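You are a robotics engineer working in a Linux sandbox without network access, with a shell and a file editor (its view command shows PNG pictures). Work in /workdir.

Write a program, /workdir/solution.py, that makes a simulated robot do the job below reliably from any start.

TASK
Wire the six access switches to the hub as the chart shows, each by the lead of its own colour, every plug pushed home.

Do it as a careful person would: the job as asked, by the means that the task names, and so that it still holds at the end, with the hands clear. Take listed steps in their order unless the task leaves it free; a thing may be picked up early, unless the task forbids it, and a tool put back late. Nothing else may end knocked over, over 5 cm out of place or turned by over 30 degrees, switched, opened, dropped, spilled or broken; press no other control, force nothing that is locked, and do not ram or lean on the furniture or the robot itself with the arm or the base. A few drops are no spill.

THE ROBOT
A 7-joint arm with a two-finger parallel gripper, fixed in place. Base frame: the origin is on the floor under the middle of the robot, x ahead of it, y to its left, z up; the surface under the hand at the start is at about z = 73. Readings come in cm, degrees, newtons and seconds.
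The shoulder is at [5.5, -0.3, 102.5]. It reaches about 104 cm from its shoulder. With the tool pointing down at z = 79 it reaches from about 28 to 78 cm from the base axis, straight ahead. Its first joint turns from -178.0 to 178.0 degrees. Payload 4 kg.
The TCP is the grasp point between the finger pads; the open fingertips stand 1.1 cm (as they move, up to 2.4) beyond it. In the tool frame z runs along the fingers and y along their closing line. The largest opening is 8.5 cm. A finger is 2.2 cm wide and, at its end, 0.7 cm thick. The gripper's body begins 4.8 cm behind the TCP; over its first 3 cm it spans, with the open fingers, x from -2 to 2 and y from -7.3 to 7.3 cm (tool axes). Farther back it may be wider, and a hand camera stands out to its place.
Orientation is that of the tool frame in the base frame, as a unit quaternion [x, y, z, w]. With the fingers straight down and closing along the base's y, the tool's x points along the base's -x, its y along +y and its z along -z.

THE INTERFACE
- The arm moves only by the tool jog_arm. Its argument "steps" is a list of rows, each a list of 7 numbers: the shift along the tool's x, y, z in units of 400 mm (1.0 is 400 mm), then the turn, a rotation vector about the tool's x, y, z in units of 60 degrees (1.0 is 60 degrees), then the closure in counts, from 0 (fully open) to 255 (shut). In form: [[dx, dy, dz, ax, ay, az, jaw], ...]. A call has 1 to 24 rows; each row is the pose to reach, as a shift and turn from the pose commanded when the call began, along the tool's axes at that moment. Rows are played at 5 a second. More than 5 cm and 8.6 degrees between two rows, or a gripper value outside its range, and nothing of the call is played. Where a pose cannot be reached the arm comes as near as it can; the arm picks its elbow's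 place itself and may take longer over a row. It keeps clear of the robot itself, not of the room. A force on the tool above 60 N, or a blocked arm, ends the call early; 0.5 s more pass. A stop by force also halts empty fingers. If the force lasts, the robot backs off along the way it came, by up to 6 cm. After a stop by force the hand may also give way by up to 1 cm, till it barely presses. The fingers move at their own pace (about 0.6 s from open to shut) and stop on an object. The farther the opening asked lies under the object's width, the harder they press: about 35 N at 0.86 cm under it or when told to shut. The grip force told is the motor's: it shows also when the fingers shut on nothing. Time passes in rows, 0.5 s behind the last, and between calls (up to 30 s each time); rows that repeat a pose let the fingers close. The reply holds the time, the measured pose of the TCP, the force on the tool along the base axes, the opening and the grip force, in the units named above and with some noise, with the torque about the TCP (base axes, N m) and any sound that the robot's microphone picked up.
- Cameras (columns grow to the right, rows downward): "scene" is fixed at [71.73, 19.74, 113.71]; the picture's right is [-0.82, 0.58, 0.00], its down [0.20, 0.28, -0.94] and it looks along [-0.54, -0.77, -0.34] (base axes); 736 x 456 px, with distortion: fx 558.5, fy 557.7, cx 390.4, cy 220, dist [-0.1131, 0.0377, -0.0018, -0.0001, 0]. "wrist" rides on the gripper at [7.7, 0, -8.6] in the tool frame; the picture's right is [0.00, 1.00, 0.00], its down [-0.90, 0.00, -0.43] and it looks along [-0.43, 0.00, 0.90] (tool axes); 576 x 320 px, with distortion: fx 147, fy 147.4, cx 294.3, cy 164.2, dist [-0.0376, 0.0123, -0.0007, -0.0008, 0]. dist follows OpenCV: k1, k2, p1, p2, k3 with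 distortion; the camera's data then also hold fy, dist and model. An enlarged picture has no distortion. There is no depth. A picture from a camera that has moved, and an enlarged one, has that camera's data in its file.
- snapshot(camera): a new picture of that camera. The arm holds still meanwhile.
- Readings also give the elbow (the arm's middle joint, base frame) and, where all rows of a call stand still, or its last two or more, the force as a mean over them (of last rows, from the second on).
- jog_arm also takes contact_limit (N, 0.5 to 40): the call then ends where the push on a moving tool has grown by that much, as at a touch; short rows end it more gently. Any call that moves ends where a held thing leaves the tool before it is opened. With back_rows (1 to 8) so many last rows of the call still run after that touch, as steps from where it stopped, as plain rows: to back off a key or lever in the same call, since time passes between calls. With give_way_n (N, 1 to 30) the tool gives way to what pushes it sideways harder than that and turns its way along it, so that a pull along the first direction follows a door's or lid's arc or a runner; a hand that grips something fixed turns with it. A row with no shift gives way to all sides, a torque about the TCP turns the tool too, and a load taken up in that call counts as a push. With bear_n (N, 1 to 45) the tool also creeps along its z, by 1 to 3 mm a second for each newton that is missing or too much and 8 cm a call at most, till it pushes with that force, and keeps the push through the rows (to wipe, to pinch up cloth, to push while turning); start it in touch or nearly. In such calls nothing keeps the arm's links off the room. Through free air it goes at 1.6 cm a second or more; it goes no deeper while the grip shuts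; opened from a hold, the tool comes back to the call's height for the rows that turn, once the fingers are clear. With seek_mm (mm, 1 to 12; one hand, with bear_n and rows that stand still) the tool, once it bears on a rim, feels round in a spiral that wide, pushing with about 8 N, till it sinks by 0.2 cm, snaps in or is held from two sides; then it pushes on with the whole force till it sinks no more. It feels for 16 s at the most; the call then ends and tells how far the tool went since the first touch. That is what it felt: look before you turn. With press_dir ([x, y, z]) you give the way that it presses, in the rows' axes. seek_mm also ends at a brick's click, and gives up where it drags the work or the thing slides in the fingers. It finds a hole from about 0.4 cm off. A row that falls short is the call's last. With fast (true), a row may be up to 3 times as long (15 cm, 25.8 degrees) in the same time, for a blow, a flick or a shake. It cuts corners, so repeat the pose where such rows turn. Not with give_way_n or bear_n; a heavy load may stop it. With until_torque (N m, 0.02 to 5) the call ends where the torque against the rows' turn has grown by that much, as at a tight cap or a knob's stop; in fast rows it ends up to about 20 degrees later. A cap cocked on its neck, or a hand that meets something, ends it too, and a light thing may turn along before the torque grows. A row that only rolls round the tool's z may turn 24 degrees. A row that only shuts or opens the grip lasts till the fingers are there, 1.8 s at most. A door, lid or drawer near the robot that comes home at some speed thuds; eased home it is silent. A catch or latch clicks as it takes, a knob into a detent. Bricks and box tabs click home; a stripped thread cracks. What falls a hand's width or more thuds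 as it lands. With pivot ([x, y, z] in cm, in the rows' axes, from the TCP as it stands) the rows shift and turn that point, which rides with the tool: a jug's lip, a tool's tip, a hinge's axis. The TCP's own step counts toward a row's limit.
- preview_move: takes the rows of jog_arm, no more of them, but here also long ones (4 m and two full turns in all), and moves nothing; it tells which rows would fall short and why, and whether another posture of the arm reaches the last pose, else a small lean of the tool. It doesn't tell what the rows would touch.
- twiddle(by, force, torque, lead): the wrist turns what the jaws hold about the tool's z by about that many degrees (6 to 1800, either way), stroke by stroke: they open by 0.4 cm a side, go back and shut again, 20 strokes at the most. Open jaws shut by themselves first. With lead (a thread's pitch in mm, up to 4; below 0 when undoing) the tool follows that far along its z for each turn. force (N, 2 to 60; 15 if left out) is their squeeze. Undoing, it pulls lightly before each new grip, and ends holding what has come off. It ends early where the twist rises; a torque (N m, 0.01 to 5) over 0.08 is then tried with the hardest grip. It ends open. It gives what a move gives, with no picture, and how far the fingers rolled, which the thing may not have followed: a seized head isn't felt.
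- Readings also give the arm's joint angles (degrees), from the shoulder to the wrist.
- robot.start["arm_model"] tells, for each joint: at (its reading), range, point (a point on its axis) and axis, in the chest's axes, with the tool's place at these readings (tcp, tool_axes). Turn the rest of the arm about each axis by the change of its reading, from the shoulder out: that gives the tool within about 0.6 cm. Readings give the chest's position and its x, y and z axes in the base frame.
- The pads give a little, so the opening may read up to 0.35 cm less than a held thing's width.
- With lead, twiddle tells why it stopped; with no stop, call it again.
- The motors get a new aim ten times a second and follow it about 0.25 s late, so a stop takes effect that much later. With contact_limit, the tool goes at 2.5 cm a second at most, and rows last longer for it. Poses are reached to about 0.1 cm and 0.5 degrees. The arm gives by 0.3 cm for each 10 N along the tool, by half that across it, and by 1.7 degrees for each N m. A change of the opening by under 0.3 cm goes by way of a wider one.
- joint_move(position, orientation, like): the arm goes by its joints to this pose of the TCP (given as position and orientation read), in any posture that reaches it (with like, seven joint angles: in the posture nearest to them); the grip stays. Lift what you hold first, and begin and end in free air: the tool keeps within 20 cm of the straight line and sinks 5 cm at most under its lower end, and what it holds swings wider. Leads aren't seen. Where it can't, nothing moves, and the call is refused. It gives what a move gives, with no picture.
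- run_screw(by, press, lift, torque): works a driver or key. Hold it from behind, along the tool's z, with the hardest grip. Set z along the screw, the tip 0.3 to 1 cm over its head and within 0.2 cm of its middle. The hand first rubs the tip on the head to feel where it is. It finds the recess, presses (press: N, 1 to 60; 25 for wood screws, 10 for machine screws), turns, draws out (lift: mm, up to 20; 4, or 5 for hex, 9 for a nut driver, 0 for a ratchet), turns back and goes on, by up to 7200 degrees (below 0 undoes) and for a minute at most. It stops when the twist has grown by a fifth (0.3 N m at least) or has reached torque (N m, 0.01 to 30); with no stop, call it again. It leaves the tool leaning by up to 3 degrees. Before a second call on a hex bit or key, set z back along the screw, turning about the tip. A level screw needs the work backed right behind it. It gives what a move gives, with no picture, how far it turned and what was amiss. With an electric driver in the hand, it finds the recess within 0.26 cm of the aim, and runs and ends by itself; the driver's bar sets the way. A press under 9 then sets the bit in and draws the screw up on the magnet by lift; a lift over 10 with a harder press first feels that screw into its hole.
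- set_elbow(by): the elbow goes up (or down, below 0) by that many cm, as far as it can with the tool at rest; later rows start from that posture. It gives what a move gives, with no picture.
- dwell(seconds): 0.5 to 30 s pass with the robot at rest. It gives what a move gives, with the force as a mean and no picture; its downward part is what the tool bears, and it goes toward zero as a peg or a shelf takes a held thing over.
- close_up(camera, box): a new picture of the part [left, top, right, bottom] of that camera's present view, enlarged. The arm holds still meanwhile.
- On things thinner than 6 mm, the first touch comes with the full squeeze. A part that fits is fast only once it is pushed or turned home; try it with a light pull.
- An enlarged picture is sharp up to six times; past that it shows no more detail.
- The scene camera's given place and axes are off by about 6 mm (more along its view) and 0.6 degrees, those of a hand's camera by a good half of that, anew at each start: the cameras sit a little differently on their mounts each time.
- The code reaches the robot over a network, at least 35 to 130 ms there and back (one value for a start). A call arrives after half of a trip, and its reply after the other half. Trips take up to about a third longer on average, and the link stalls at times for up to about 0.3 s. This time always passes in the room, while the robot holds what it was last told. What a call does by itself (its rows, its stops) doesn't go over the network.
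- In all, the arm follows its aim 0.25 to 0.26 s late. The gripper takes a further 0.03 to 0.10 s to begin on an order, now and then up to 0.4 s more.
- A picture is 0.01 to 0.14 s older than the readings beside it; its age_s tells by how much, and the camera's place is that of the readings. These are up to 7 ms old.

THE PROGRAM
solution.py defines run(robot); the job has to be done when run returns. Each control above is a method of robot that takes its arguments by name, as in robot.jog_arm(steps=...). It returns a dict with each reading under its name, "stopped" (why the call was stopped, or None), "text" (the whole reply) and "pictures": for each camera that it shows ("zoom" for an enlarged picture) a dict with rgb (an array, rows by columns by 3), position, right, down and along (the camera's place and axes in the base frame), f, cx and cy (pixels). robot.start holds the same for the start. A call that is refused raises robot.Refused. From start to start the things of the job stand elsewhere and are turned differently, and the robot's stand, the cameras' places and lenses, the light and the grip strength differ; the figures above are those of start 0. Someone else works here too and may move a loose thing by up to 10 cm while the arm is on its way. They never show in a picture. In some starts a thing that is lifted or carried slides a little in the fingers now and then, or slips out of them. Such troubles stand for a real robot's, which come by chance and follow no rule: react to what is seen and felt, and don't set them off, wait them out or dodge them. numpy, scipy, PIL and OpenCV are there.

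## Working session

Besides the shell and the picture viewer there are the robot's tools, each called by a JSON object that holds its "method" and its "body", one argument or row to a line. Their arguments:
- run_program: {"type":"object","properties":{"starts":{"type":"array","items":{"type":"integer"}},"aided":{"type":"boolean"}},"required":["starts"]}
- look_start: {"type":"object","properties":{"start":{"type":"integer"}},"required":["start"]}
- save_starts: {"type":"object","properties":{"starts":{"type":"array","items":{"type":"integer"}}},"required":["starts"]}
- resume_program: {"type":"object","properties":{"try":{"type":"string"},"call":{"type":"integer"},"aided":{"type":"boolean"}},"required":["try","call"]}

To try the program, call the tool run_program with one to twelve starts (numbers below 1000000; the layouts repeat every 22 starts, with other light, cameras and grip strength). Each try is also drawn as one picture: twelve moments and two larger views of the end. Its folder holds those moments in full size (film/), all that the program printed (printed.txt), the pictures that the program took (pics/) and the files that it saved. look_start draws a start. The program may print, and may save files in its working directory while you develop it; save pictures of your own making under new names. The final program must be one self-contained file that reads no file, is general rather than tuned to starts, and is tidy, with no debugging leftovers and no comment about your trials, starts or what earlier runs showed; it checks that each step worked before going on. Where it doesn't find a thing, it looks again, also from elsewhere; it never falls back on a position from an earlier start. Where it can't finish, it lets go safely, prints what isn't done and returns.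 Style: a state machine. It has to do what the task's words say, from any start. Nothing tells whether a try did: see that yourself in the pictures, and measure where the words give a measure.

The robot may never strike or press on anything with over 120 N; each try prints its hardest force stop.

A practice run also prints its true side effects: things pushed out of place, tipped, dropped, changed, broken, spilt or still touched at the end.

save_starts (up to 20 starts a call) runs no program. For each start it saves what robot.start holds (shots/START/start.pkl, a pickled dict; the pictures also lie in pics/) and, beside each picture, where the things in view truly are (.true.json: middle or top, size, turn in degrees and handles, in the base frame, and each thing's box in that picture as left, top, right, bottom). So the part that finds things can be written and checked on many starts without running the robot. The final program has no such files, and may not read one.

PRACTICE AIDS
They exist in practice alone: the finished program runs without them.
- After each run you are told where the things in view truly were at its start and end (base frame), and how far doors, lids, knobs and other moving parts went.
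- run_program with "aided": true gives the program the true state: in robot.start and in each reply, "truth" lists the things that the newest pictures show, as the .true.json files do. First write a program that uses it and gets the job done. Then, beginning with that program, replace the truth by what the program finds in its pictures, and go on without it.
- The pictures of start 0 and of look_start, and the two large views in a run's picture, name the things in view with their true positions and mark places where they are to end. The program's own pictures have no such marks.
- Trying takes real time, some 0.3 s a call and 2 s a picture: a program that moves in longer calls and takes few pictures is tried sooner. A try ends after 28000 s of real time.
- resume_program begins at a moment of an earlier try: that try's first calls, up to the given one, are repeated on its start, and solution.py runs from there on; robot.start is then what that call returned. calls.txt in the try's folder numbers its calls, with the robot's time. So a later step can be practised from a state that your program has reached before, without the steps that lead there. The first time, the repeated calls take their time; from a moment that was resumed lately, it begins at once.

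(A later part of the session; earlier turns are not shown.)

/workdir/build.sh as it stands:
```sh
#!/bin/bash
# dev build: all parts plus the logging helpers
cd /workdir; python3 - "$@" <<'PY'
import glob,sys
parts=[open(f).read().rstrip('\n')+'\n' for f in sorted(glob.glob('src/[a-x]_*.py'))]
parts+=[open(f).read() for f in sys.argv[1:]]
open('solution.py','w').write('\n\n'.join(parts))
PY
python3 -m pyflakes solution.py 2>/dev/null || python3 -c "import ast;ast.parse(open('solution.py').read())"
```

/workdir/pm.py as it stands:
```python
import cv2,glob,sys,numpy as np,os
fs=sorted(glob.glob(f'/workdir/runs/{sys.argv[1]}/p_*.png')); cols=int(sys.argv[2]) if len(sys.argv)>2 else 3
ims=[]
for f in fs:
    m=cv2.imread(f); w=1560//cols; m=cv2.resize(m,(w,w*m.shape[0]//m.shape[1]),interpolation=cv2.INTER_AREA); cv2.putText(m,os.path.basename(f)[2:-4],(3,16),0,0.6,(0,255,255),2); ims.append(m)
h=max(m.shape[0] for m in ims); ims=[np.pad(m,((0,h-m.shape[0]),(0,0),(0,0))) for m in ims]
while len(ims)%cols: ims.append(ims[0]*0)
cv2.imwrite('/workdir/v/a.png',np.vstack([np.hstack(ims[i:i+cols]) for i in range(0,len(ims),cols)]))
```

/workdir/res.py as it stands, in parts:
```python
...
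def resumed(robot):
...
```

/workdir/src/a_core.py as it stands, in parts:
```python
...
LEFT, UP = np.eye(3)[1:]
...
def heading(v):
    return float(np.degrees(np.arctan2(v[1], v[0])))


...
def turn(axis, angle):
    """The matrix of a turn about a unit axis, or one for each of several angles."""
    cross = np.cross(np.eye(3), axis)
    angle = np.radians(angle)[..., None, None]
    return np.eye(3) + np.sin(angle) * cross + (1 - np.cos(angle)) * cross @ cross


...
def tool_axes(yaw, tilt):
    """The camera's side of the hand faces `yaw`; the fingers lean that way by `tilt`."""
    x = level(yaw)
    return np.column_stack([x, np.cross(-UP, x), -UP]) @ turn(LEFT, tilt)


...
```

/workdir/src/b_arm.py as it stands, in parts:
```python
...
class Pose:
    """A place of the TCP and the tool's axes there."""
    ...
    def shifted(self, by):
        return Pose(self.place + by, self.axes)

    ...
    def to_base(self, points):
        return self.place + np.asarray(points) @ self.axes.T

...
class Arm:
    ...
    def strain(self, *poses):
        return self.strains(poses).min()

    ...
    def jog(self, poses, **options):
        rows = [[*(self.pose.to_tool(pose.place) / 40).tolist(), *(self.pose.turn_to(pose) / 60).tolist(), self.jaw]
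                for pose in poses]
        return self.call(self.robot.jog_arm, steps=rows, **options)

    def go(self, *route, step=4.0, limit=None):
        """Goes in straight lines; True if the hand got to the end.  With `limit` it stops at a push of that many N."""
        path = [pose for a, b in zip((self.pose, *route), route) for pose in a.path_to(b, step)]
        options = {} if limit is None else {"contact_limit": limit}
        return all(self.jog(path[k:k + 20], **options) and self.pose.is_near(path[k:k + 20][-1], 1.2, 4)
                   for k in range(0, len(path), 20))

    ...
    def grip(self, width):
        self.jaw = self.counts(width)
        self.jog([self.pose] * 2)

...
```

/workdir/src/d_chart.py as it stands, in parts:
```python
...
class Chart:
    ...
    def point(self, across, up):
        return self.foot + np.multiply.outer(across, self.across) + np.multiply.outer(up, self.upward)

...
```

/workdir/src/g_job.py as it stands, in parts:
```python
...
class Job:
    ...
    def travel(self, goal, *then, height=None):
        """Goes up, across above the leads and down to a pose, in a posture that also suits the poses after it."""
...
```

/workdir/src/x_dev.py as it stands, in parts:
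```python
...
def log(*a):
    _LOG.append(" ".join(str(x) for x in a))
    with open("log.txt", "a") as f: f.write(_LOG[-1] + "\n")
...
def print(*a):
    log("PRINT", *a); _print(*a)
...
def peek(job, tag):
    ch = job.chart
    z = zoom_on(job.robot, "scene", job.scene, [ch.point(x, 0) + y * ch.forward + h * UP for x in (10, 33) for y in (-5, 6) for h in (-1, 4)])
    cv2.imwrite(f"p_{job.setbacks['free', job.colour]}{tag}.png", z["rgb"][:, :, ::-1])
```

```bash
cd /workdir && cut -c1-200 runs/031_start24/log.txt | grep -v "^  rank" | head -120; python3 pm.py 031_start24 5
```

```text
softness 2.0
sockets [[15.310765237709102, -41.455589054674505, 75.6035410420697], [12.907128787380437, -43.86027860109238, 75.6035410420697], [10.50349233705177, -46.26496814751026, 75.6035410420697], [8.09985588
mount [0.2603101950590847, 0.14110330381754646, -0.9219614972604139, 0.0036075851856306337, 0.0029844456364203076, -0.004251467681450062]
chart [35.74247683186194, -64.64284458483286, 74.0296494297942, -142.05782973714676]
STATE SURVEY t=84.0 real=76
chart match 763 778 770
survey 1
STATE CHOOSE t=93.5 real=94
caught 125
  freeing 0 34 1 6.6 120 [-89.  84. -60.  31.  94.  63. -81.]
  freeing 0 34 -1 7.09 120 [-89.  84. -60.  31. -86. -63. -81.]
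  freeing 0 40 1 6.01 120 [-90.  84. -60.  39. 104.  63. -92.]
  freeing 0 40 -1 6.78 120 [-90.  84. -60.  39. -76. -63. -92.]
  freeing 30 34 1 6.93 120 [-98.  82. -61.  43.  90.  53. -52.]
  freeing 30 34 -1 7.43 120 [-98.  82. -61.  43. -90. -53. -52.]
  freeing 38 34 1 3.41 0 [ -67.   81.   61.   46.  105.  -44. -158.]
  freeing 38 34 -1 2.89 0 [ -69.   79.   51.   46.  -65.   40. -161.]
  freeing 38 40 1 2.95 0 [ -68.   75.   42.   56.  113.  -26. -149.]
  freeing 38 40 -1 2.43 0 [ -68.   75.   42.   56.  -67.   26. -149.]
  freeing 45 34 1 3.29 0 [ -73.   76.   41.   46.  119.  -38. -150.]
  freeing 45 34 -1 2.74 0 [ -76.   74.   31.   46.  -48.   34. -155.]
  freeing 45 40 1 2.78 0 [ -77.   71.   21.   56.  129.  -20. -144.]
  freeing 45 40 -1 2.24 0 [ -77.   71.   21.   56.  -51.   20. -144.]
  move yellow 4 FREE False (4.7, 2.24, -3.0)
chosen FREE yellow [23.8 28.7  2.5] to None cost 2.24 tilt 40
STATE FREE t=93.5 real=95
down [ 0.04 -0.07 -0.05] w 4.7 4.7 [-0.2  0.1 -0.4] False
freeing grip 1.12 [ -75.   71.   27.   57.  -61.   22. -138.] [0.29 0.09 2.7 ]
wind 2 [ 2.3 -1.2  2.8] [-0.   -0.06  0.05] 1.12 [ -75.   71.   28.   57.  -61.   22. -138.]
wind 3 [ 0.4 -0.2  4.1] [ 0.03 -0.07  0.05] 1.12 [ -75.   70.   27.   56.  -57.   26. -131.]
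wind 4 [-1.4 -0.3  3. ] [ 0.08 -0.01 -0.01] 1.12 [ -76.   70.   26.   56.  -54.   28. -124.]
wind 5 [-0.1 -0.1 -0.4] [-0.01 -0.01  0.01] 1.12 [ -77.   69.   24.   55.  -52.   30. -115.]
wind 6 [-0.4 -0.2  0.4] [-0.01  0.01  0.02] 1.12 [ -78.   69.   22.   54.  -49.   32. -106.]
wind 7 [ 1.1 -0.4 -0.9] [-0.04 -0.03  0.02] 1.12 [-79.  69.  21.  52. -46.  36. -99.]
wind 8 [ 0.8 -0.3 -1.3] [ 0.04 -0.01  0.02] 1.12 [-80.  69.  19.  52. -43.  37. -89.]
wind 9 [ 0.5 -0.3 -0.5] [-0.    0.02  0.06] 1.12 [-81.  69.  17.  50. -41.  40. -81.]
wind 10 [1.8 0.3 0.1] [0.06 0.   0.03] 1.12 [-82.  69.  16.  47. -38.  44. -74.]
wind 11 [ 0.4  0.5 -0.4] [-0.   -0.   -0.01] 1.12 [-83.  69.  13.  47. -36.  45. -64.]
wind 12 [ 0.1 -0.1 -0.4] [-0.01  0.02  0.01] 1.12 [-84.  70.  12.  44. -34.  49. -55.]
wind 13 [0.1 0.8 0.1] [ 0.   -0.02  0.02] 1.12 [-84.  70.  10.  44. -32.  48. -46.]
wind 14 [ 0.5  0.7 -1.2] [ 0.06 -0.01 -0.01] 1.12 [-85.  70.   8.  44. -30.  49. -37.]
wind 15 [-1.  -1.  -0.3] [ 0.09 -0.04  0.04] 1.12 [-85.  69.   6.  45. -28.  47. -28.]
wind 16 [ 0.7 -0.6 -0.6] [ 0.06 -0.01  0.08] 1.12 [-86.  69.   5.  44. -26.  48. -19.]
wind 17 [ 0.5  0.  -1.3] [ 0.04 -0.12  0.18] 1.12 [-86.  69.   3.  43. -24.  48. -10.]
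wind 18 [-0.6 -0.2  0.7] [ 0.11 -0.08  0.14] 1.12 [-87.  69.   2.  44. -22.  47.  -1.]
wind 19 [ 0.8 -0.5 -1.3] [ 0.04 -0.08  0.14] 1.12 [-87.  69.  -0.  44. -20.  47.   8.]
wind 20 [-0.5 -0.2 -1.5] [ 0.04 -0.05  0.1 ] 1.12 [-88.  69.  -3.  44. -17.  46.  18.]
wind 21 [ 0.4  0.5 -2.4] [ 0.02 -0.04  0.07] 1.12 [-88.  69.  -4.  43. -15.  48.  26.]
wind 22 [ 0.1 -0.7 -1.6] [ 0.02 -0.    0.07] 1.12 [-89.  69.  -6.  44. -13.  47.  36.]
wind 23 [ 0.5 -0.8 -0.1] [ 0.15 -0.07  0.14] 1.12 [-90.  69.  -8.  44. -11.  46.  44.]
wind 24 [ 0.4  0.4 -0.4] [ 0.04 -0.03  0.08] 1.12 [-90.  70. -10.  44.  -8.  46.  53.]
wind 25 [ 0.5 -0.2 -1.5] [0.06 0.   0.01] 1.12 [-91.  70. -11.  44.  -6.  46.  62.]
wind 26 [ 1.1  0.3 -1.6] [ 0.01 -0.02  0.01] 1.12 [-92.  70. -14.  43.  -4.  46.  72.]
wind 27 [1.  0.2 0. ] [0.07 0.02 0.06] 1.12 [-92.  70. -15.  44.  -1.  46.  80.]
wind 28 [-0.2  0.6 -0.1] [0.07 0.06 0.05] 1.12 [-93.  71. -17.  43.   1.  46.  89.]
wind 29 [ 1.1 -0.5 -0.7] [0.04 0.08 0.08] 1.12 [-93.  71. -19.  43.   3.  46.  98.]
wind 30 [ 1.7  1.1 -0.5] [0.06 0.11 0.12] 1.12 [-94.  71. -21.  43.   6.  46. 108.]
wind 31 [ 2.8  0.5 -2.1] [0.09 0.09 0.07] 1.12 [-94.  72. -22.  42.   8.  46. 116.]
wind 32 [ 1.3  0.7 -0.9] [0.09 0.19 0.29] 1.12 [-95.  72. -25.  44.  10.  46. 126.]
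unwind 0 [ 0.1  0.5 -1. ] 1.12 [-95.  71. -24.  44.  10.  45. 125.]
unwind 4 [-0.4  0.5 -0.5] 1.12 [-93.  70. -17.  45.   1.  45.  90.]
unwind 8 [-0.5  0.1 -0.1] 1.12 [-91.  67. -10.  50.  -9.  43.  55.]
unwind 12 [ 0.9 -0.5 -0.2] 1.12 [-89.  66.  -2.  51. -20.  44.  21.]
unwind 16 [ 0.2 -0.7 -0.9] 1.12 [-87.  65.   6.  54. -29.  43. -13.]
unwind 20 [ 0.  -0.4  0. ] 1.12 [-84.  65.  12.  56. -39.  44. -47.]
unwind 24 [ 0.3 -0.8  0.6] 1.12 [-81.  64.  18.  64. -51.  33. -78.]
unwind 28 [-0.4 -1.   0.6] 1.12 [ -79.   64.   22.   69.  -66.   23. -105.]
STATE SURVEY t=193.0 real=364
chart match 36 778 802
STATE READ_CHART t=193.0 real=365
chart [33.49932000672791, -62.33219217253644, 74.01921080860183, -138.39708419460825]
wiring {0: 1, 2: 3, 3: 0, 4: 2, 1: 5, 5: 4}
STATE SURVEY t=210.2 real=384
chart match 787 800 792
survey 2
STATE CHOOSE t=223.2 real=407
caught 163
  move yellow 4 FREE False None
  move red 0.0 PICK (array([-30.6,  17.1,   0.5]), 177, 0) (2.5, 0.07, -2.3)
  move orange 0.0 PICK (array([16.9, 12.1,  0.5]), -2, 0) (2.0, 1.43, -2.3)
  move green 0.0 PICK (array([-30.4,   6.4,   0.5]), 176, 0) (2.5, 0.27, -2.3)
  move blue 0 PICK (array([31.3,  5. ,  0.5]), 8, 0) None
  move purple 0.0 PICK (array([16.8, 21. ,  0.5]), 2, 0) (2.5, 0.36, -2.3)
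chosen PICK red [-28.8  17.    2.4] to 6 cost 0.07 tilt 50
```

View /workdir/v/a.png

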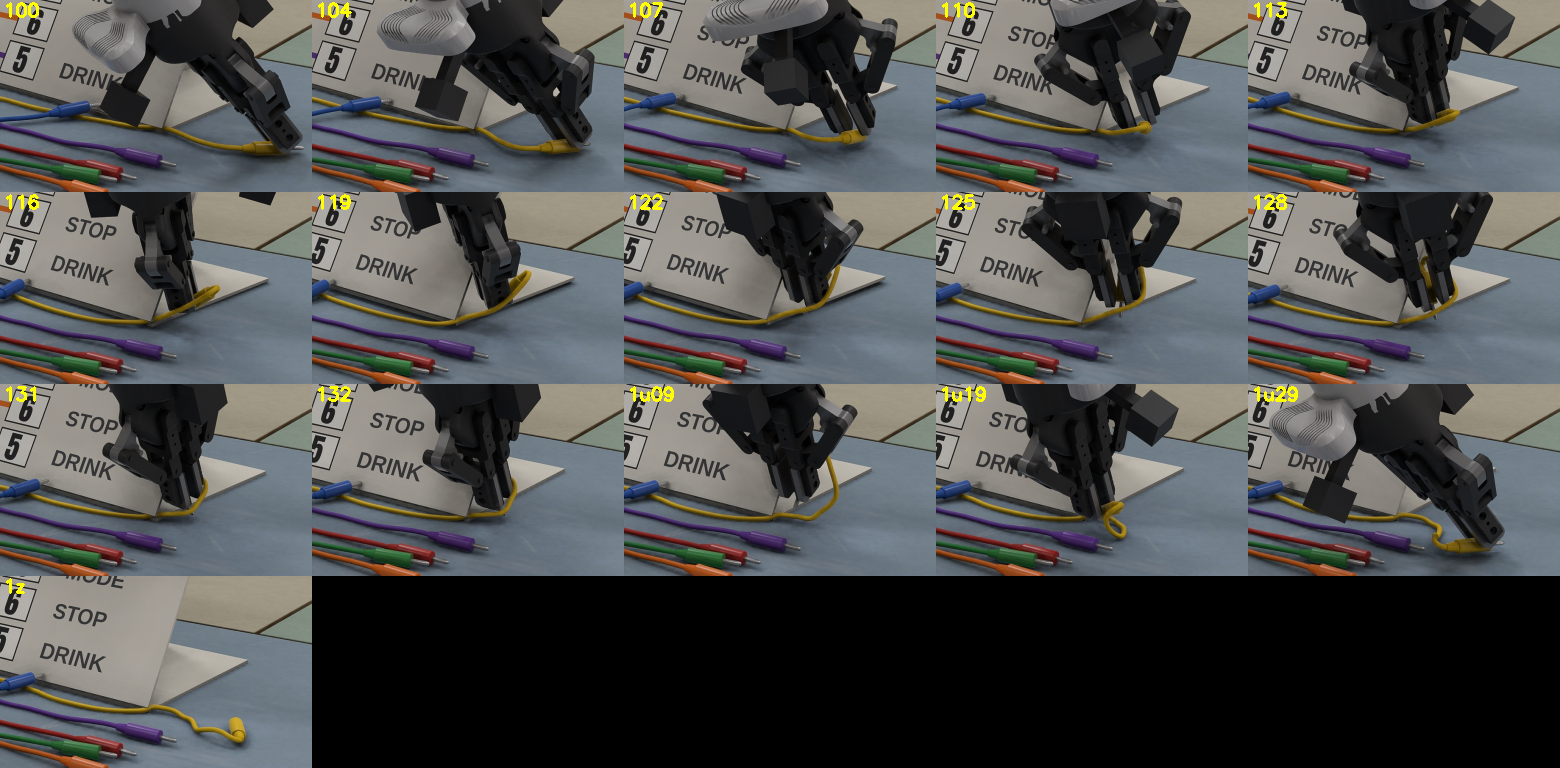

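```bash
cd /workdir && python3 - <<'E'
import cv2, numpy as np
ims=[cv2.imread(f'runs/031_start24/p_{t}.png') for t in ('100','116','125','132','1u09','1z')]
print(ims[0].shape)
out=np.vstack([np.hstack(ims[i:i+2]) for i in (0,2,4)])
cv2.imwrite('v/a.png',out)
E
grep -n "^[A-Z_]* *=\|^[A-Z_, ]* = " src/a_core.py | cut -c1-160; cat t37.py; head -30 e5.py
```

```text
(454, 736, 3)
20:LEFT, UP = np.eye(3)[1:]
21:COLOURS = ("red", "orange", "yellow", "green", "blue", "purple")
22:HUES = ((-22, 13), (13, 38), (38, 78), (95, 172), (207, 243), (250, 312))
25:TABLE_Z = 73.0
26:HUB_HEIGHT, HUB_PITCH, HUB_DISC = 2.6, 3.4, 0.76
27:CAP_HEIGHT, CAP_RADIUS, CAP_TO_SOCKET = 2.3, 3.0, 4.3
28:BLOCK_HEIGHT, RING_OUTER, RING_INNER = 2.0, 0.85, 0.5
29:BARREL_RADIUS, BARREL_LENGTH, RELIEF_LENGTH, PIN_LENGTH = 0.55, 2.8, 0.9, 1.4
30:CABLE_RADIUS, CABLE_LENGTH = 0.2, 42.0
31:HUB_BOX = ((-10.7, -4.1, 0.0), (10.7, 3.3, HUB_HEIGHT))
32:HUB_FEET = ((7.0, -6.3, 0.0), (9.5, 5.5, 0.5))
33:BLOCK_BOX = ((-1.4, -3.0, -BLOCK_HEIGHT), (1.4, 1.4, 0.0))
34:CHART_WIDTH, CHART_HEIGHT, CHART_LEAN, CHART_FOOT = 43.0, 29.7, 30.0, 0.9
35:CHART_TOP_ROW, CHART_PITCH, CHART_DISC_X, CHART_LINE_END_X, CHART_BOX_X = 22.0, 3.865, -17.1, 2.45, 4.55
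38:UPPER_ARM, FOREARM, HAND_LENGTH = 42.1, 31.4, 31.0
39:JOINT_LIMITS = np.array([172.0, 122.0, 172.0, 142.0, 172.0, 115.0, 172.0])
40:JOINT_MARGINS = np.array([40.0, 25.0, 60.0, 14.0, 50.0, 20.0, 50.0])
41:ELBOW_SWINGS = np.arange(-60.0, 61.0, 10.0)
42:FINGER_CORNER = np.array([-1.1, 0.0, 2.4])
43:RELEASE_WIDTH = 1.8
44:SEATED_GAP = 0.13
45:WINDING = 360.0
48:HOLDS = {40: 0.0, 46: 0.4, 33: 0.3, 27: 0.7}
51:NUMERALS = (
from dev import *
import sys
for spec in sys.argv[1:]:
    run,n=spec.split(':'); arm,b,ch,vs,home=state(run,int(n))
    L=Leads(vs,b,ch)
    print(spec,'shoulder',((arm.shoulder-ch.foot)@np.array([ch.across,ch.forward]).T).round(1))
    for c in range(6):
        p=L.points[c]; q=np.c_[(p-ch.foot)@ch.across,(p-ch.foot)@ch.forward,p[:,2]-b.table_z]
        if (q[:,1]<0.3).sum():
            print(' ',COLOURS[c],(q[:,1]<0.3).sum(), 'plugs',[((pl.tail-ch.foot)@np.array([ch.across,ch.forward]).T).round(1) for pl in L.plugs[c]])
            for a in np.arange(10,33,1.):
                m=np.abs(q[:,0]-a)<0.5
                if m.any(): print('    ',a,m.sum(),q[m,1:].mean(0).round(2),q[m,1:].min(0).round(2),q[m,1:].max(0).round(2))
def run(robot):
    job = resumed(robot); arm, ch = job.arm, job.chart; arm.jaw = 255
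    tz = job.bench.table_z
    base = turn(ch.across, 28) @ tool_axes(heading(ch.across), 0)
    log("z", base[:, 2] @ ch.forward)
    tip0 = arm.pose.to_base(tip_corner(0))
    a0, f0 = (tip0 - ch.foot) @ ch.across, (tip0 - ch.foot) @ ch.forward
    log(a0, f0)
    for k, angle in enumerate(range(0, 221, 20)):
        a = max(a0 - max(angle - 30, 0) * 0.03, 23.0)
        t = ch.foot + a * ch.across + min(f0 + angle * 0.008, -1.2) * ch.forward; t[2] = tz + (1.0 if angle else 0.8)
        axes = base @ turn(UP, -angle)
        pose = Pose(t - axes @ tip_corner(0), axes)
        ok = arm.go(pose, step=0.5)
        arm.call(arm.robot.dwell, seconds=0.6)
        log("wind", angle, ok, round(arm.strain(pose), 2), arm.force, np.array(arm.reply["torque"]) @ arm.pose.axes, arm.width, arm.joints.round())
        peek(job, f"{k:02d}")
```

View /workdir/v/a.png

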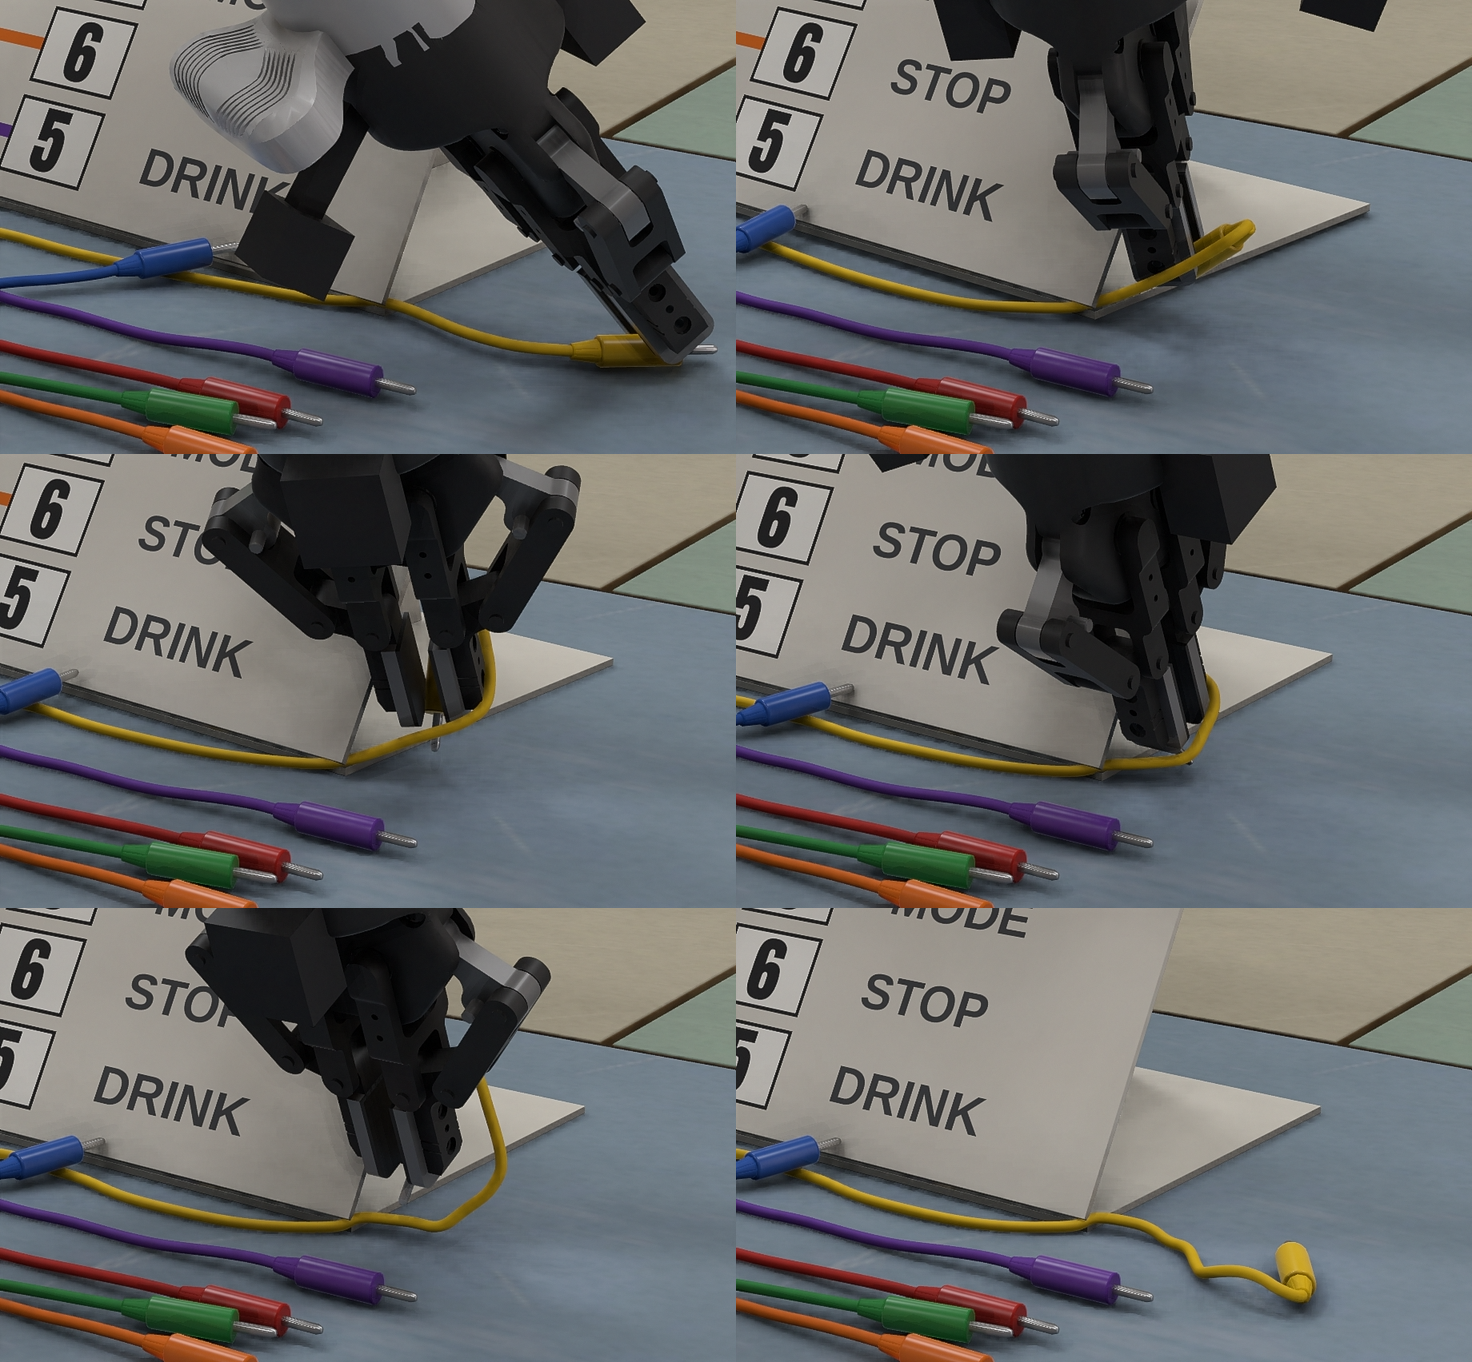

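```bash
cd /workdir && for r in 023_start24 023_start128; do echo $r; grep -E "^chosen|^survey|chart match|STATE SURVEY" runs/$r/log.txt | cut -c1-110 | paste - - - - | cut -c1-200 | head -24; done; cat dev.py; python3 t37.py 023_start24:1 024_start18:1 | cut -c1-120; head -5 runs/023_start24/calls.txt
```

```text
023_start24
STATE SURVEY t=71.3 real=66	chart match 757 769 766	survey 1	chosen PICK blue [29.1  7.1  2.4] to 10 cost 0.13 tilt 50
STATE SURVEY t=147.3 real=175	chart match 725 769 740	survey 2	chosen PICK blue [ 6.8 24.6  2.5] to 2 cost 3.05 tilt 58
STATE SURVEY t=175.6 real=208	chart match 371 769 374	survey 3	chosen PINCH blue [ 5.6 22.1  2.6] to None cost 1.0 tilt 25
STATE SURVEY t=232.3 real=273	chart match 759 769 772	survey 4	chosen PICK blue [36.1 19.8  2.4] to 2 cost 0.16 tilt 50
STATE SURVEY t=302.1 real=349	chart match 742 769 822	survey 5	chosen PICK purple [15.  20.9  2.4] to 11 cost 0.17 tilt 50
STATE SURVEY t=389.6 real=478	chart match 740 769 812	survey 6	chosen PICK purple [-1.4 17.   2.8] to None cost 0.0 tilt 0
STATE SURVEY t=438.1 real=538	chart match 738 769 818	survey 7	chosen PICK purple [ 4.2 21.   2.4] to 4 cost 0.5 tilt 50
STATE SURVEY t=502.3 real=609	chart match 741 769 839	survey 8	chosen PICK red [-28.6  17.1   2.4] to 6 cost 0.07 tilt 50
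STATE SURVEY t=567.6 real=681	chart match 745 769 840	survey 9	chosen PICK red [ 3.9 14.6  2.8] to None cost 0.0 tilt 0
STATE SURVEY t=618.2 real=729	chart match 741 769 841	survey 10	chosen PICK red [-1.9 17.5  2.2] to 1 cost 0.74 tilt 57
STATE SURVEY t=695.5 real=803	chart match 745 769 840	survey 11	chosen PICK green [-28.6   6.4   2.4] to 9 cost 0.27 tilt 50
STATE SURVEY t=765.0 real=873	chart match 741 769 840	survey 12	chosen PICK green [11.1 14.3  2.4] to 0 cost 0.23 tilt 50
STATE SURVEY t=843.8 real=966	chart match 720 769 774	survey 13	chosen PICK orange [15.  12.1  2.4] to 7 cost 0.07 tilt 50
STATE SURVEY t=926.2 real=1088	chart match 736 769 823	survey 14	chosen PICK orange [-11.   11.    2.4] to 5 cost 0.71 tilt 50
STATE SURVEY t=993.1 real=1172	chart match 757 769 790	survey 15	chosen PINCH yellow [ 3.2 26.8  2.6] to None cost 4.56 tilt 25
STATE SURVEY t=1045.2 real=1231	chart match 92 769 598	STATE SURVEY t=1065.7 real=1252	chart match 803 830 832
survey 16	chosen PINCH yellow [-9.3 18.8  2.6] to None cost 0.99 tilt 25	STATE SURVEY t=1117.4 real=1315	chart match 128 830 653
STATE SURVEY t=1129.7 real=1331	chart match 806 819 823	survey 17	chosen PINCH yellow [-4.7 15.3  5.3] to None cost 3.28 tilt 25
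STATE SURVEY t=1185.0 real=1408	chart match 266 819 613	survey 18	chosen PICK yellow [-22.2   6.7   2.5] to 8 cost 1.89 tilt 44
STATE SURVEY t=1272.9 real=1555	chart match 233 819 699		
023_start128
STATE SURVEY t=71.6 real=65	chart match 906 913 916	survey 1	chosen PICK orange [13.7 12.1  2.4] to 7 cost 0.07 tilt 50
STATE SURVEY t=139.0 real=154	chart match 908 913 917	survey 2	chosen PICK orange [-11.8   9.6   2.8] to None cost 0.0 tilt 0
STATE SURVEY t=186.1 real=209	chart match 909 913 917	survey 3	chosen PICK orange [-7.7 11.2  2.4] to 5 cost 0.07 tilt 50
STATE SURVEY t=247.6 real=283	chart match 910 913 919	survey 4	chosen PICK red [-33.2  16.7   2.4] to 6 cost 0.07 tilt 50
STATE SURVEY t=314.8 real=358	chart match 822 913 833	survey 5	chosen PICK red [ 2.1 13.9  2.4] to 1 cost 0.07 tilt 50
STATE SURVEY t=389.0 real=472	chart match 909 913 924	survey 6	chosen PICK purple [20.2 21.   2.4] to 11 cost 0.07 tilt 50
STATE SURVEY t=467.0 real=569	chart match 911 913 919	survey 7	chosen PICK purple [-3.7 17.6  2.8] to None cost 0.0 tilt 0
STATE SURVEY t=515.9 real=616	chart match 908 913 920	survey 8	chosen PICK purple [ 0.9 13.3  2.4] to 4 cost 0.07 tilt 50
STATE SURVEY t=580.7 real=690	chart match 906 913 912	survey 9	chosen PICK blue [28.4 24.6  2.4] to 10 cost 0.07 tilt 50
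STATE SURVEY t=653.5 real=759	chart match 910 913 921	survey 10	chosen PICK blue [-13.6  18.1   2.4] to 2 cost 0.07 tilt 50
STATE SURVEY t=724.4 real=841	chart match 907 913 916	survey 11	chosen PICK green [-19.1   6.8   2.4] to 9 cost 1.5 tilt 50
STATE SURVEY t=787.7 real=911	chart match 905 913 913	survey 12	chosen PICK green [18.1  9.1  2.2] to 0 cost 1.07 tilt 57
STATE SURVEY t=859.7 real=999	chart match 908 913 918	survey 13	chosen PICK yellow [25.3 29.6  2.7] to None cost 1.88 tilt 13
STATE SURVEY t=914.2 real=1068	chart match 31 913 1062	STATE SURVEY t=939.4 real=1097	chart match 916 925 922
survey 14	chosen PICK yellow [27.5 14.3  2.8] to None cost 0.91 tilt 0	STATE SURVEY t=996.9 real=1170	chart match 62 925 1058
import json,glob,re,pickle,time,os,sys
for f in sorted(glob.glob('/workdir/src/[a-w]_*.py')): exec(compile(open(f).read(),f,'exec'))
def log(*a):
    if a[0]!="softness": print(*a)
np.set_printoptions(precision=3,suppress=True,linewidth=200)
def load(f,mount=None):
    d=json.load(open(f[:-4]+'.json')); d['rgb']=cv2.imread(f)[:,:,::-1].copy(); v=View(d,mount); v.name=os.path.basename(f); return v
def pics(run,mount=None): return [load(f,mount) for f in sorted(glob.glob(f'/workdir/runs/{run}/pics/*.png'),key=lambda f:int(os.path.basename(f).split('_')[0]))]
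def printed(run,key):
    for l in open(f'/workdir/runs/{run}/log.txt'):
        if l.startswith(key+' '): return np.array(eval(l[len(key)+1:]))
def save(im,n='a'): cv2.imwrite(f'/workdir/v/{n}.png',np.ascontiguousarray(im[:,:,::-1]))
def state(run,n):
    mount=printed(run,'mount'); b=Bench(printed(run,'sockets')); c=printed(run,'chart'); ch=Chart(c[:3],c[3]); ch.wiring={0:1,2:3,3:0,4:2,1:5,5:4}
    d=pickle.load(open(f'/workdir/runs/{run}/survey{n:02d}.pkl','rb'))
    vs=[View({**p,'rgb':cv2.imdecode(p['jpg'],1)[:,:,::-1].copy()},mount) for p in d['views']]
    s=int(run.split('start')[1]); st=pickle.load(open(f'/workdir/shots/{s%22}/start.pkl','rb'))
    class R: start=st
    return Arm(R),b,ch,vs,d['home']
023_start24:1 shoulder [-16.3  69.3]
  yellow 914 plugs [array([-12.3,   6.2]), array([28.4, -1.8])]
     10.0 30 [2.54 0.45] [2.26 0.1 ] [2.74 1.  ]
     11.0 39 [2.35 0.46] [2.01 0.1 ] [2.64 1.  ]
     12.0 47 [3.77 0.5 ] [1.81 0.1 ] [17.49  1.02]
     13.0 8 [1.97 0.63] [1.78 0.5 ] [2.23 1.  ]
     14.0 13 [9.73 0.47] [1.56 0.25] [16.76  0.55]
     15.0 38 [3.7 0.5] [0.91 0.1 ] [16.43  1.04]
     16.0 40 [1.05 0.52] [0.75 0.1 ] [1.36 1.  ]
     17.0 40 [0.77 0.52] [0.49 0.1 ] [0.99 1.  ]
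     18.0 45 [0.52 0.51] [0.16 0.1 ] [0.8 1. ]
     19.0 48 [0.11 0.52] [-0.22  0.1 ] [0.52 1.15]
     20.0 8 [-0.16  0.46] [-0.24  0.1 ] [-0.06  0.6 ]
     21.0 11 [-0.49  0.68] [-0.75  0.35] [-0.28  1.03]
     22.0 42 [-0.67  0.56] [-0.96  0.1 ] [-0.39  1.15]
     23.0 35 [-0.77  0.47] [-1.06  0.1 ] [-0.46  1.15]
     24.0 31 [-0.85  0.48] [-1.14  0.1 ] [-0.66  1.1 ]
     25.0 44 [-1.04  0.53] [-1.35  0.1 ] [-0.73  1.08]
     26.0 42 [-1.32  0.58] [-1.62  0.1 ] [-1.   1.1]
     27.0 49 [-1.58  0.62] [-1.93  0.1 ] [-1.34  1.3 ]
     28.0 60 [-1.7   0.86] [-2.13  0.1 ] [-1.25  2.09]
     29.0 143 [-1.81  1.14] [-2.63  0.1 ] [-1.18  2.8 ]
     30.0 177 [-2.03  1.1 ] [-2.86  0.1 ] [-1.3  2.8]
     31.0 157 [-2.31  0.96] [-3.03  0.1 ] [-1.61  2.5 ]
     32.0 70 [-2.57  0.62] [-3.21  0.1 ] [-1.99  1.38]
024_start18:1 shoulder [-16.7  60.3]
  yellow 652 plugs [array([24.1, -2.1]), array([-16.5,   5.4])]
     10.0 30 [1.75 0.45] [1.36 0.14] [2.03 0.85]
     11.0 32 [1.35 0.44] [1.   0.15] [1.7  0.85]
     12.0 30 [0.98 0.47] [0.67 0.16] [1.26 0.92]
     13.0 34 [0.64 0.42] [0.34 0.1 ] [0.92 0.88]
     14.0 34 [0.3  0.48] [-0.02  0.16] [0.57 0.92]
     15.0 20 [-0.   0.4] [-0.24  0.1 ] [0.19 0.85]
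     22.0 17 [-1.91  1.1 ] [-2.27  0.55] [-1.68  1.6 ]
     23.0 55 [-2.02  0.89] [-2.44  0.17] [-1.38  2.05]
     24.0 109 [-1.76  1.24] [-2.46  0.16] [-1.    2.65]
     25.0 156 [-1.78  1.1 ] [-2.57  0.15] [-0.98  2.65]
     26.0 144 [-1.79  0.98] [-2.67  0.1 ] [-1.1   2.35]
     27.0 110 [-1.89  0.75] [-2.64  0.1 ] [-1.26  1.66]
     28.0 23 [-2.01  0.44] [-2.53  0.1 ] [-1.57  0.92]
1 2.7 s joint_move
2 5.2 s joint_move
3 7.6 s joint_move
4 10.1 s joint_move
5 12.6 s joint_move
```

```bash
cd /workdir && awk '$2>=500 && $2<=520' runs/023_start24/calls.txt | tr '\n' ';'; echo; awk '$2>=858 && $2<=876' runs/023_start128/calls.txt | tr '\n' ';'; echo; sed -n 1,213p src/a_core.py | sed -n 50,213p; sed -n '/^class Plug/,/^def /p' src/e_leads.py
```

```text
392 502.3 s jog_arm;393 502.3 s snapshot;394 504.0 s joint_move;395 505.8 s joint_move;396 505.8 s close_up;397 505.9 s close_up;398 505.9 s close_up;399 506.0 s close_up;400 507.6 s joint_move;401 509.1 s joint_move;402 509.2 s close_up;403 509.3 s close_up;404 509.3 s close_up;405 509.4 s close_up;406 511.8 s joint_move;407 514.0 s joint_move;408 514.1 s close_up;409 514.1 s close_up;410 514.2 s close_up;411 514.2 s close_up;412 516.9 s jog_arm;413 519.4 s joint_move;
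673 859.7 s jog_arm;674 859.7 s snapshot;675 861.6 s joint_move;676 863.5 s joint_move;677 863.6 s close_up;678 863.6 s close_up;679 863.7 s close_up;680 863.8 s close_up;681 865.6 s joint_move;682 867.6 s joint_move;683 867.6 s close_up;684 867.7 s close_up;685 867.8 s close_up;686 867.8 s close_up;687 869.7 s joint_move;688 871.5 s joint_move;689 871.5 s close_up;690 871.6 s close_up;691 871.7 s close_up;692 871.8 s close_up;693 874.5 s jog_arm;
# The numerals 1 to 6 as the chart prints them, row by row, 2 mm to a mark.
NUMERALS = (
    "........ ...###.. ..####.. ..####.. ...###.. ...###.. ...###.. "
    "...###.. ...###.. ...###.. ...###.. ...###.. ...###.. ........",
    "........ .#####.. .######. .##..##. .##..##. .##.###. ....###. "
    "...###.. ...##... ..###... .###.... .######. .######. ........",
    "........ ..####.. .######. .##..##. .....##. ....###. ...####. "
    "....###. .....##. .##..##. .##..##. .######. .######. ........",
    "........ ...####. ..#####. ..#####. ..#####. ..#####. .##.###. "
    ".##.###. .##.###. #######. ######## ....###. ....###. ........",
    "........ .######. .######. .##..... .#####.. .######. .######. "
    ".....##. .....##. .##..##. .##..##. .######. .######. ........",
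    "........ ..####.. .######. .##..##. .##..... .##..... .######. "
    ".######. .##..##. .##..##. .##..##. .######. ..####.. ........",
)


# ---------------------------------------------------------------- geometry

def unit(v):
    v = np.asarray(v, float)
    return v / np.linalg.norm(v, axis=-1, keepdims=True)


def wrap(angle):
    return (angle + 180.0) % 360.0 - 180.0


def heading(v):
    return float(np.degrees(np.arctan2(v[1], v[0])))


def level(yaw):
    return np.array([np.cos(np.radians(yaw)), np.sin(np.radians(yaw)), 0.0])


def turn(axis, angle):
    """The matrix of a turn about a unit axis, or one for each of several angles."""
    cross = np.cross(np.eye(3), axis)
    angle = np.radians(angle)[..., None, None]
    return np.eye(3) + np.sin(angle) * cross + (1 - np.cos(angle)) * cross @ cross


def angle_between(a, b):
    return float(np.degrees(np.arccos(np.clip(unit(a) @ unit(b), -1, 1))))


def tool_axes(yaw, tilt):
    """The camera's side of the hand faces `yaw`; the fingers lean that way by `tilt`."""
    x = level(yaw)
    return np.column_stack([x, np.cross(-UP, x), -UP]) @ turn(LEFT, tilt)


def disc(radius):
    n = int(radius)
    rows, cols = np.mgrid[-n:n + 1, -n:n + 1]
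    return (np.hypot(rows, cols) <= radius).astype(np.uint8)


class Sheet:
    """A rectangle of a plane, sampled as a picture: columns run along `across`, rows along `along`."""

    def __init__(self, origin, across, along, span_across, span_along, step):
        self.across, self.along, self.step = np.asarray(across), np.asarray(along), step
        self.corner = origin + span_across[0] * self.across + span_along[0] * self.along
        self.shape = (int(round((span_along[1] - span_along[0]) / step)) + 1,
                      int(round((span_across[1] - span_across[0]) / step)) + 1)

    @classmethod
    def around(cls, centre, half, step):
        return cls(np.asarray(centre, float), level(0), level(90), (-half, half), (-half, half), step)

    def point(self, col, row):
        return self.corner + self.step * (np.multiply.outer(col, self.across) + np.multiply.outer(row, self.along))

    def grid(self):
        rows, cols = np.indices(self.shape)
        return self.point(cols, rows)


# ---------------------------------------------------------------- pictures

def colour_labels(rgb):
    """For each pixel the index of its lead colour, or -1."""
    hue, sat, value = cv2.split(cv2.cvtColor(rgb.astype(np.float32) / 255, cv2.COLOR_RGB2HSV))
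    hue = (hue + 30) % 360 - 30
    labels = np.full(hue.shape, -1, np.int8)
    for index, (low, high) in enumerate(HUES):
        floor = {"blue": 0.47, "green": 0.36, "purple": 0.36}.get(COLOURS[index], 0.44)
        labels[(hue >= low) & (hue < high) & (sat > floor) & (sat * value > 0.09)] = index
    return labels


def softness(rgb):
    """How much a camera's pictures need sharpening, by the steepness of their edges: 0 for a sharp one."""
    grey = rgb.astype(np.float32).mean(2)
    slope, span = np.hypot(*np.gradient(grey)), cv2.morphologyEx(grey, cv2.MORPH_GRADIENT, disc(3))
    edges = (slope == cv2.dilate(slope, disc(1))) & (span > 50)
    return float(np.clip((0.54 - np.percentile(slope[edges] / span[edges], 80)) / 0.08, 0, 2)) if edges.any() else 0.0


def sharpened(picture, amount):
    rgb = picture["rgb"]
    return {**picture, "rgb": cv2.addWeighted(rgb, 1 + amount, cv2.GaussianBlur(rgb, (0, 0), 1.0), -amount, 0)}


class View:
    """A picture with its camera.  `mount` corrects the camera's place: a shift and a turn in its own axes."""

    def __init__(self, picture, mount=None):
        self.rgb = picture["rgb"]
        self.told_place = np.array(picture["position"], float)
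        self.told_axes = np.array([picture["right"], picture["down"], picture["along"]], float)
        self.focal = np.array([picture["f"], picture.get("fy", picture["f"])], float)
        self.centre = np.array([picture["cx"], picture["cy"]], float)
        self.dist = np.array(picture.get("dist", np.zeros(5)), float)
        self.size = np.array(self.rgb.shape[1::-1])
        self._labels = None
        self.correct(np.zeros(6) if mount is None else mount)

    def correct(self, mount):
        self.place = self.told_place + mount[:3] @ self.told_axes
        self.axes = Rotation.from_rotvec(mount[3:]).as_matrix() @ self.told_axes

    @property
    def labels(self):
        if self._labels is None:
            self._labels = colour_labels(cv2.GaussianBlur(self.rgb, (0, 0), 0.6))
        return self._labels

    def project(self, points):
        q = (np.asarray(points) - self.place) @ self.axes.T
        xy = np.clip(q[..., :2] / np.maximum(q[..., 2:], 1e-3), -4, 4)
        if self.dist.any():
            k1, k2, p1, p2, k3 = self.dist
            x, y = xy[..., 0], xy[..., 1]
            r2 = x * x + y * y
            gain = 1 + r2 * (k1 + r2 * (k2 + r2 * k3))
            xy = np.stack([x * gain + 2 * p1 * x * y + p2 * (r2 + 2 * x * x),
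                           y * gain + p1 * (r2 + 2 * y * y) + 2 * p2 * x * y], -1)
        return xy * self.focal + self.centre

    def sees(self, points, margin=0):
        pixels = self.project(points)
        return ((pixels >= margin) & (pixels <= self.size - 1 - margin)).all(-1)

    def scale(self, point):
        """Pixels for each cm at that point."""
        return self.focal[0] / ((point - self.place) @ self.axes[2])

    def rays(self, pixels):
        """Directions through pixels of a picture without distortion."""
        return np.column_stack([(pixels - self.centre) / self.focal, np.ones(len(pixels))]) @ self.axes

    def lookup(self, image, points, outside):
        """The values of an image of this view's size at these points."""
        pixels = np.rint(self.project(points)).astype(int)
        inside = ((pixels >= 0) & (pixels < self.size)).all(-1)
        pixels[~inside] = 0
        return np.where(inside, image[pixels[..., 1], pixels[..., 0]], outside)

    def sample(self, points, image=None):
        pixels = self.project(points).astype(np.float32)
        return cv2.remap(self.rgb if image is None else image, pixels[..., 0], pixels[..., 1], cv2.INTER_LINEAR)
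class Plug:
    """`face` is the middle of the barrel's front face; `way` points along the pin."""
    colour: int
    face: np.ndarray
    way: np.ndarray
    score: float = 0.0

    def at(self, ahead):
        return self.face + np.multiply.outer(ahead, self.way)

    @property
    def middle(self):
        return self.at(-BARREL_LENGTH / 2)

    @property
    def tail(self):
        return self.at(-BARREL_LENGTH - RELIEF_LENGTH)

    @property
    def pitch(self):
        return float(np.degrees(np.arcsin(np.clip(self.way[2], -1, 1))))

    def seen_from(self, pose):
        """This plug in the tool frame of a pose."""
        return Plug(self.colour, pose.to_tool(self.face), self.way @ pose.axes)

    def carried_to(self, pose):
        """This plug, given in the tool frame, with the hand at a pose."""
        return Plug(self.colour, pose.to_base(self.face), pose.axes @ self.way)


def chroma(rgb):
```

```bash
cd /workdir && cat > e9.py <<'E'
def run(robot):
    job = resumed(robot); arm, ch = job.arm, job.chart
    F = np.array([ch.across, ch.forward, UP])
    def say(tag):
        log(tag, ((arm.pose.to_base(tip) - ch.foot) @ F.T).round(2), "F", (arm.force @ F.T).round(1), "T", (np.array(arm.reply["torque"]) @ F.T).round(2), arm.reply["stopped"])
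    arm.grip(1.1)
    axes = turn(ch.across, 14) @ tool_axes(heading(ch.across) + 180, 0)
    log("z", axes[:, 2] @ F.T, "y", axes[:, 1] @ F.T)
    tip = np.array([0, -np.sign(axes[:, 1] @ ch.forward) * 1.25, 2.4])
    goal = Pose(ch.point(4, 3.0) - axes @ tip, axes)
    log("strain", arm.strain(goal))
    job.travel(goal.shifted(3 * ch.normal + 3 * UP), goal)
    arm.go(goal.shifted(0.4 * ch.normal), step=1)
    say("start"); peek(job, "00")
    way = -np.sin(np.radians(62)) * UP - np.cos(np.radians(62)) * ch.forward
    for k, force in enumerate((5, 12, 20, 28)):
        arm.jog([arm.pose] * 8, bear_n=force, press_dir=(way @ arm.pose.axes).tolist())
        say(f"press {force}"); peek(job, f"1{k}")
    for k in range(6):
        arm.jog([arm.pose.shifted(-0.2 * ch.across)] * 4)
        say(f"slide {k}")
    peek(job, "20")
    arm.go(arm.pose.shifted(3 * ch.normal), step=1)
    peek(job, "30")
E
./build.sh res.py e9.py
```

```text
(no output)
```

{"method": "resume_program", "body": {
  "try": "023_start24",
  "call": 77
}}

```text
start 24: the program ran to its end; ended at 112 s after 26 calls; force stops 0; side effects: none; picture: runs/032_start24/film.png
truly, at the start (base frame, cm): red lead middle [26.3, -53.9, 73.3]; red plug middle [43.1, -37.7, 73.5], turned 110.0 degrees; red plug middle [9.6, -70.3, 73.5], turned 119.0 degrees; yellow lead middle [27.8, -67.7, 73.3]; yellow plug middle [43.1, -50.1, 73.5], turned -40.0 degrees; yellow plug middle [12.8, -85.4, 73.5], turned 140.0 degrees; green lead middle [21.2, -48.5, 73.4]; green plug middle [35.4, -30.2, 73.5], turned -45.0 degrees; green plug middle [9.1, -68.4, 73.5], turned 147.0 degrees; blue lead middle [8.8, -63.2, 73.8]; blue plug middle [23.8, -71.6, 73.9], turned 11.0 degrees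; blue plug middle [-7.6, -74.6, 73.5], turned -37.0 degrees; orange lead middle [22.8, -52.1, 73.3]; orange plug middle [39.9, -36.3, 73.5], turned 54.0 degrees; orange plug middle [5.6, -68.0, 73.5], turned 124.0 degrees; purple lead middle [28.2, -57.5, 73.3]
truly, at the end (base frame, cm): red lead middle [26.3, -53.9, 73.3]; red plug middle [43.1, -37.7, 73.5], turned 108.0 degrees; red plug middle [9.6, -70.3, 73.5], turned 120.0 degrees; yellow lead middle [28.6, -69.4, 73.4]; yellow plug middle [43.5, -52.2, 73.6], turned 133.0 degrees; yellow plug middle [21.6, -90.4, 73.6], turned -9.0 degrees; green lead middle [21.2, -48.5, 73.4]; green plug middle [35.4, -30.3, 73.6], turned -28.0 degrees; green plug middle [9.2, -68.5, 73.6], turned -13.0 degrees; blue lead middle [8.6, -63.6, 73.6]; blue plug middle [25.2, -72.3, 73.9], turned -154.0 degrees; blue plug middle [-8.4, -74.0, 73.6], turned 144.0 degrees; orange lead middle [22.8, -52.1, 73.3]; orange plug middle [39.9, -36.3, 73.5], turned 54.0 degrees; orange plug middle [5.6, -68.0, 73.5], turned 124.0 degrees; purple lead middle [28.2, -57.5, 73.3]
```

```bash
cd /workdir && tail -n +5 runs/032_start24/log.txt | cut -c1-200; python3 pm.py 032_start24 4
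```

```text
z [ 0.    -0.242 -0.97 ] y [ 0.    -0.97   0.242]
strain 0.10086044065908002
start [ 3.97 -1.05  2.69] F [ 0.8 -0.   0.4] T [0.   0.01 0.02] None
press 5 [ 3.98 -1.66  1.68] F [-0.2  0.8  1.7] T [ 0.06 -0.06  0.04] None
press 12 [ 3.99 -2.53  0.11] F [0.1 2.  3.2] T [ 0.02 -0.02  0.02] None
press 20 [ 4.07 -3.37 -0.45] F [-0.9  7.2 12.1] T [-0.23 -0.04 -0.01] None
press 28 [ 4.14 -3.73 -0.45] F [-1.9 13.5 22.7] T [-0.36 -0.1   0.  ] None
slide 0 [ 4.14 -3.73 -0.45] F [ 0.1 12.7 24.2] T [-0.38 -0.05  0.  ] None
slide 1 [ 4.14 -3.73 -0.45] F [ 1.2 12.5 23.4] T [-0.39 -0.04  0.05] None
slide 2 [ 4.14 -3.74 -0.45] F [ 3.9 11.6 23. ] T [-0.38 -0.05  0.05] None
slide 3 [ 4.14 -3.73 -0.45] F [ 5.8 10.8 21.7] T [-0.36 -0.03  0.06] None
slide 4 [ 4.12 -3.74 -0.44] F [ 7.9  9.2 21.9] T [-0.3   0.03  0.07] None
slide 5 [ 4.12 -3.73 -0.43] F [ 9.2  8.  20.6] T [-0.32  0.08  0.13] None
```

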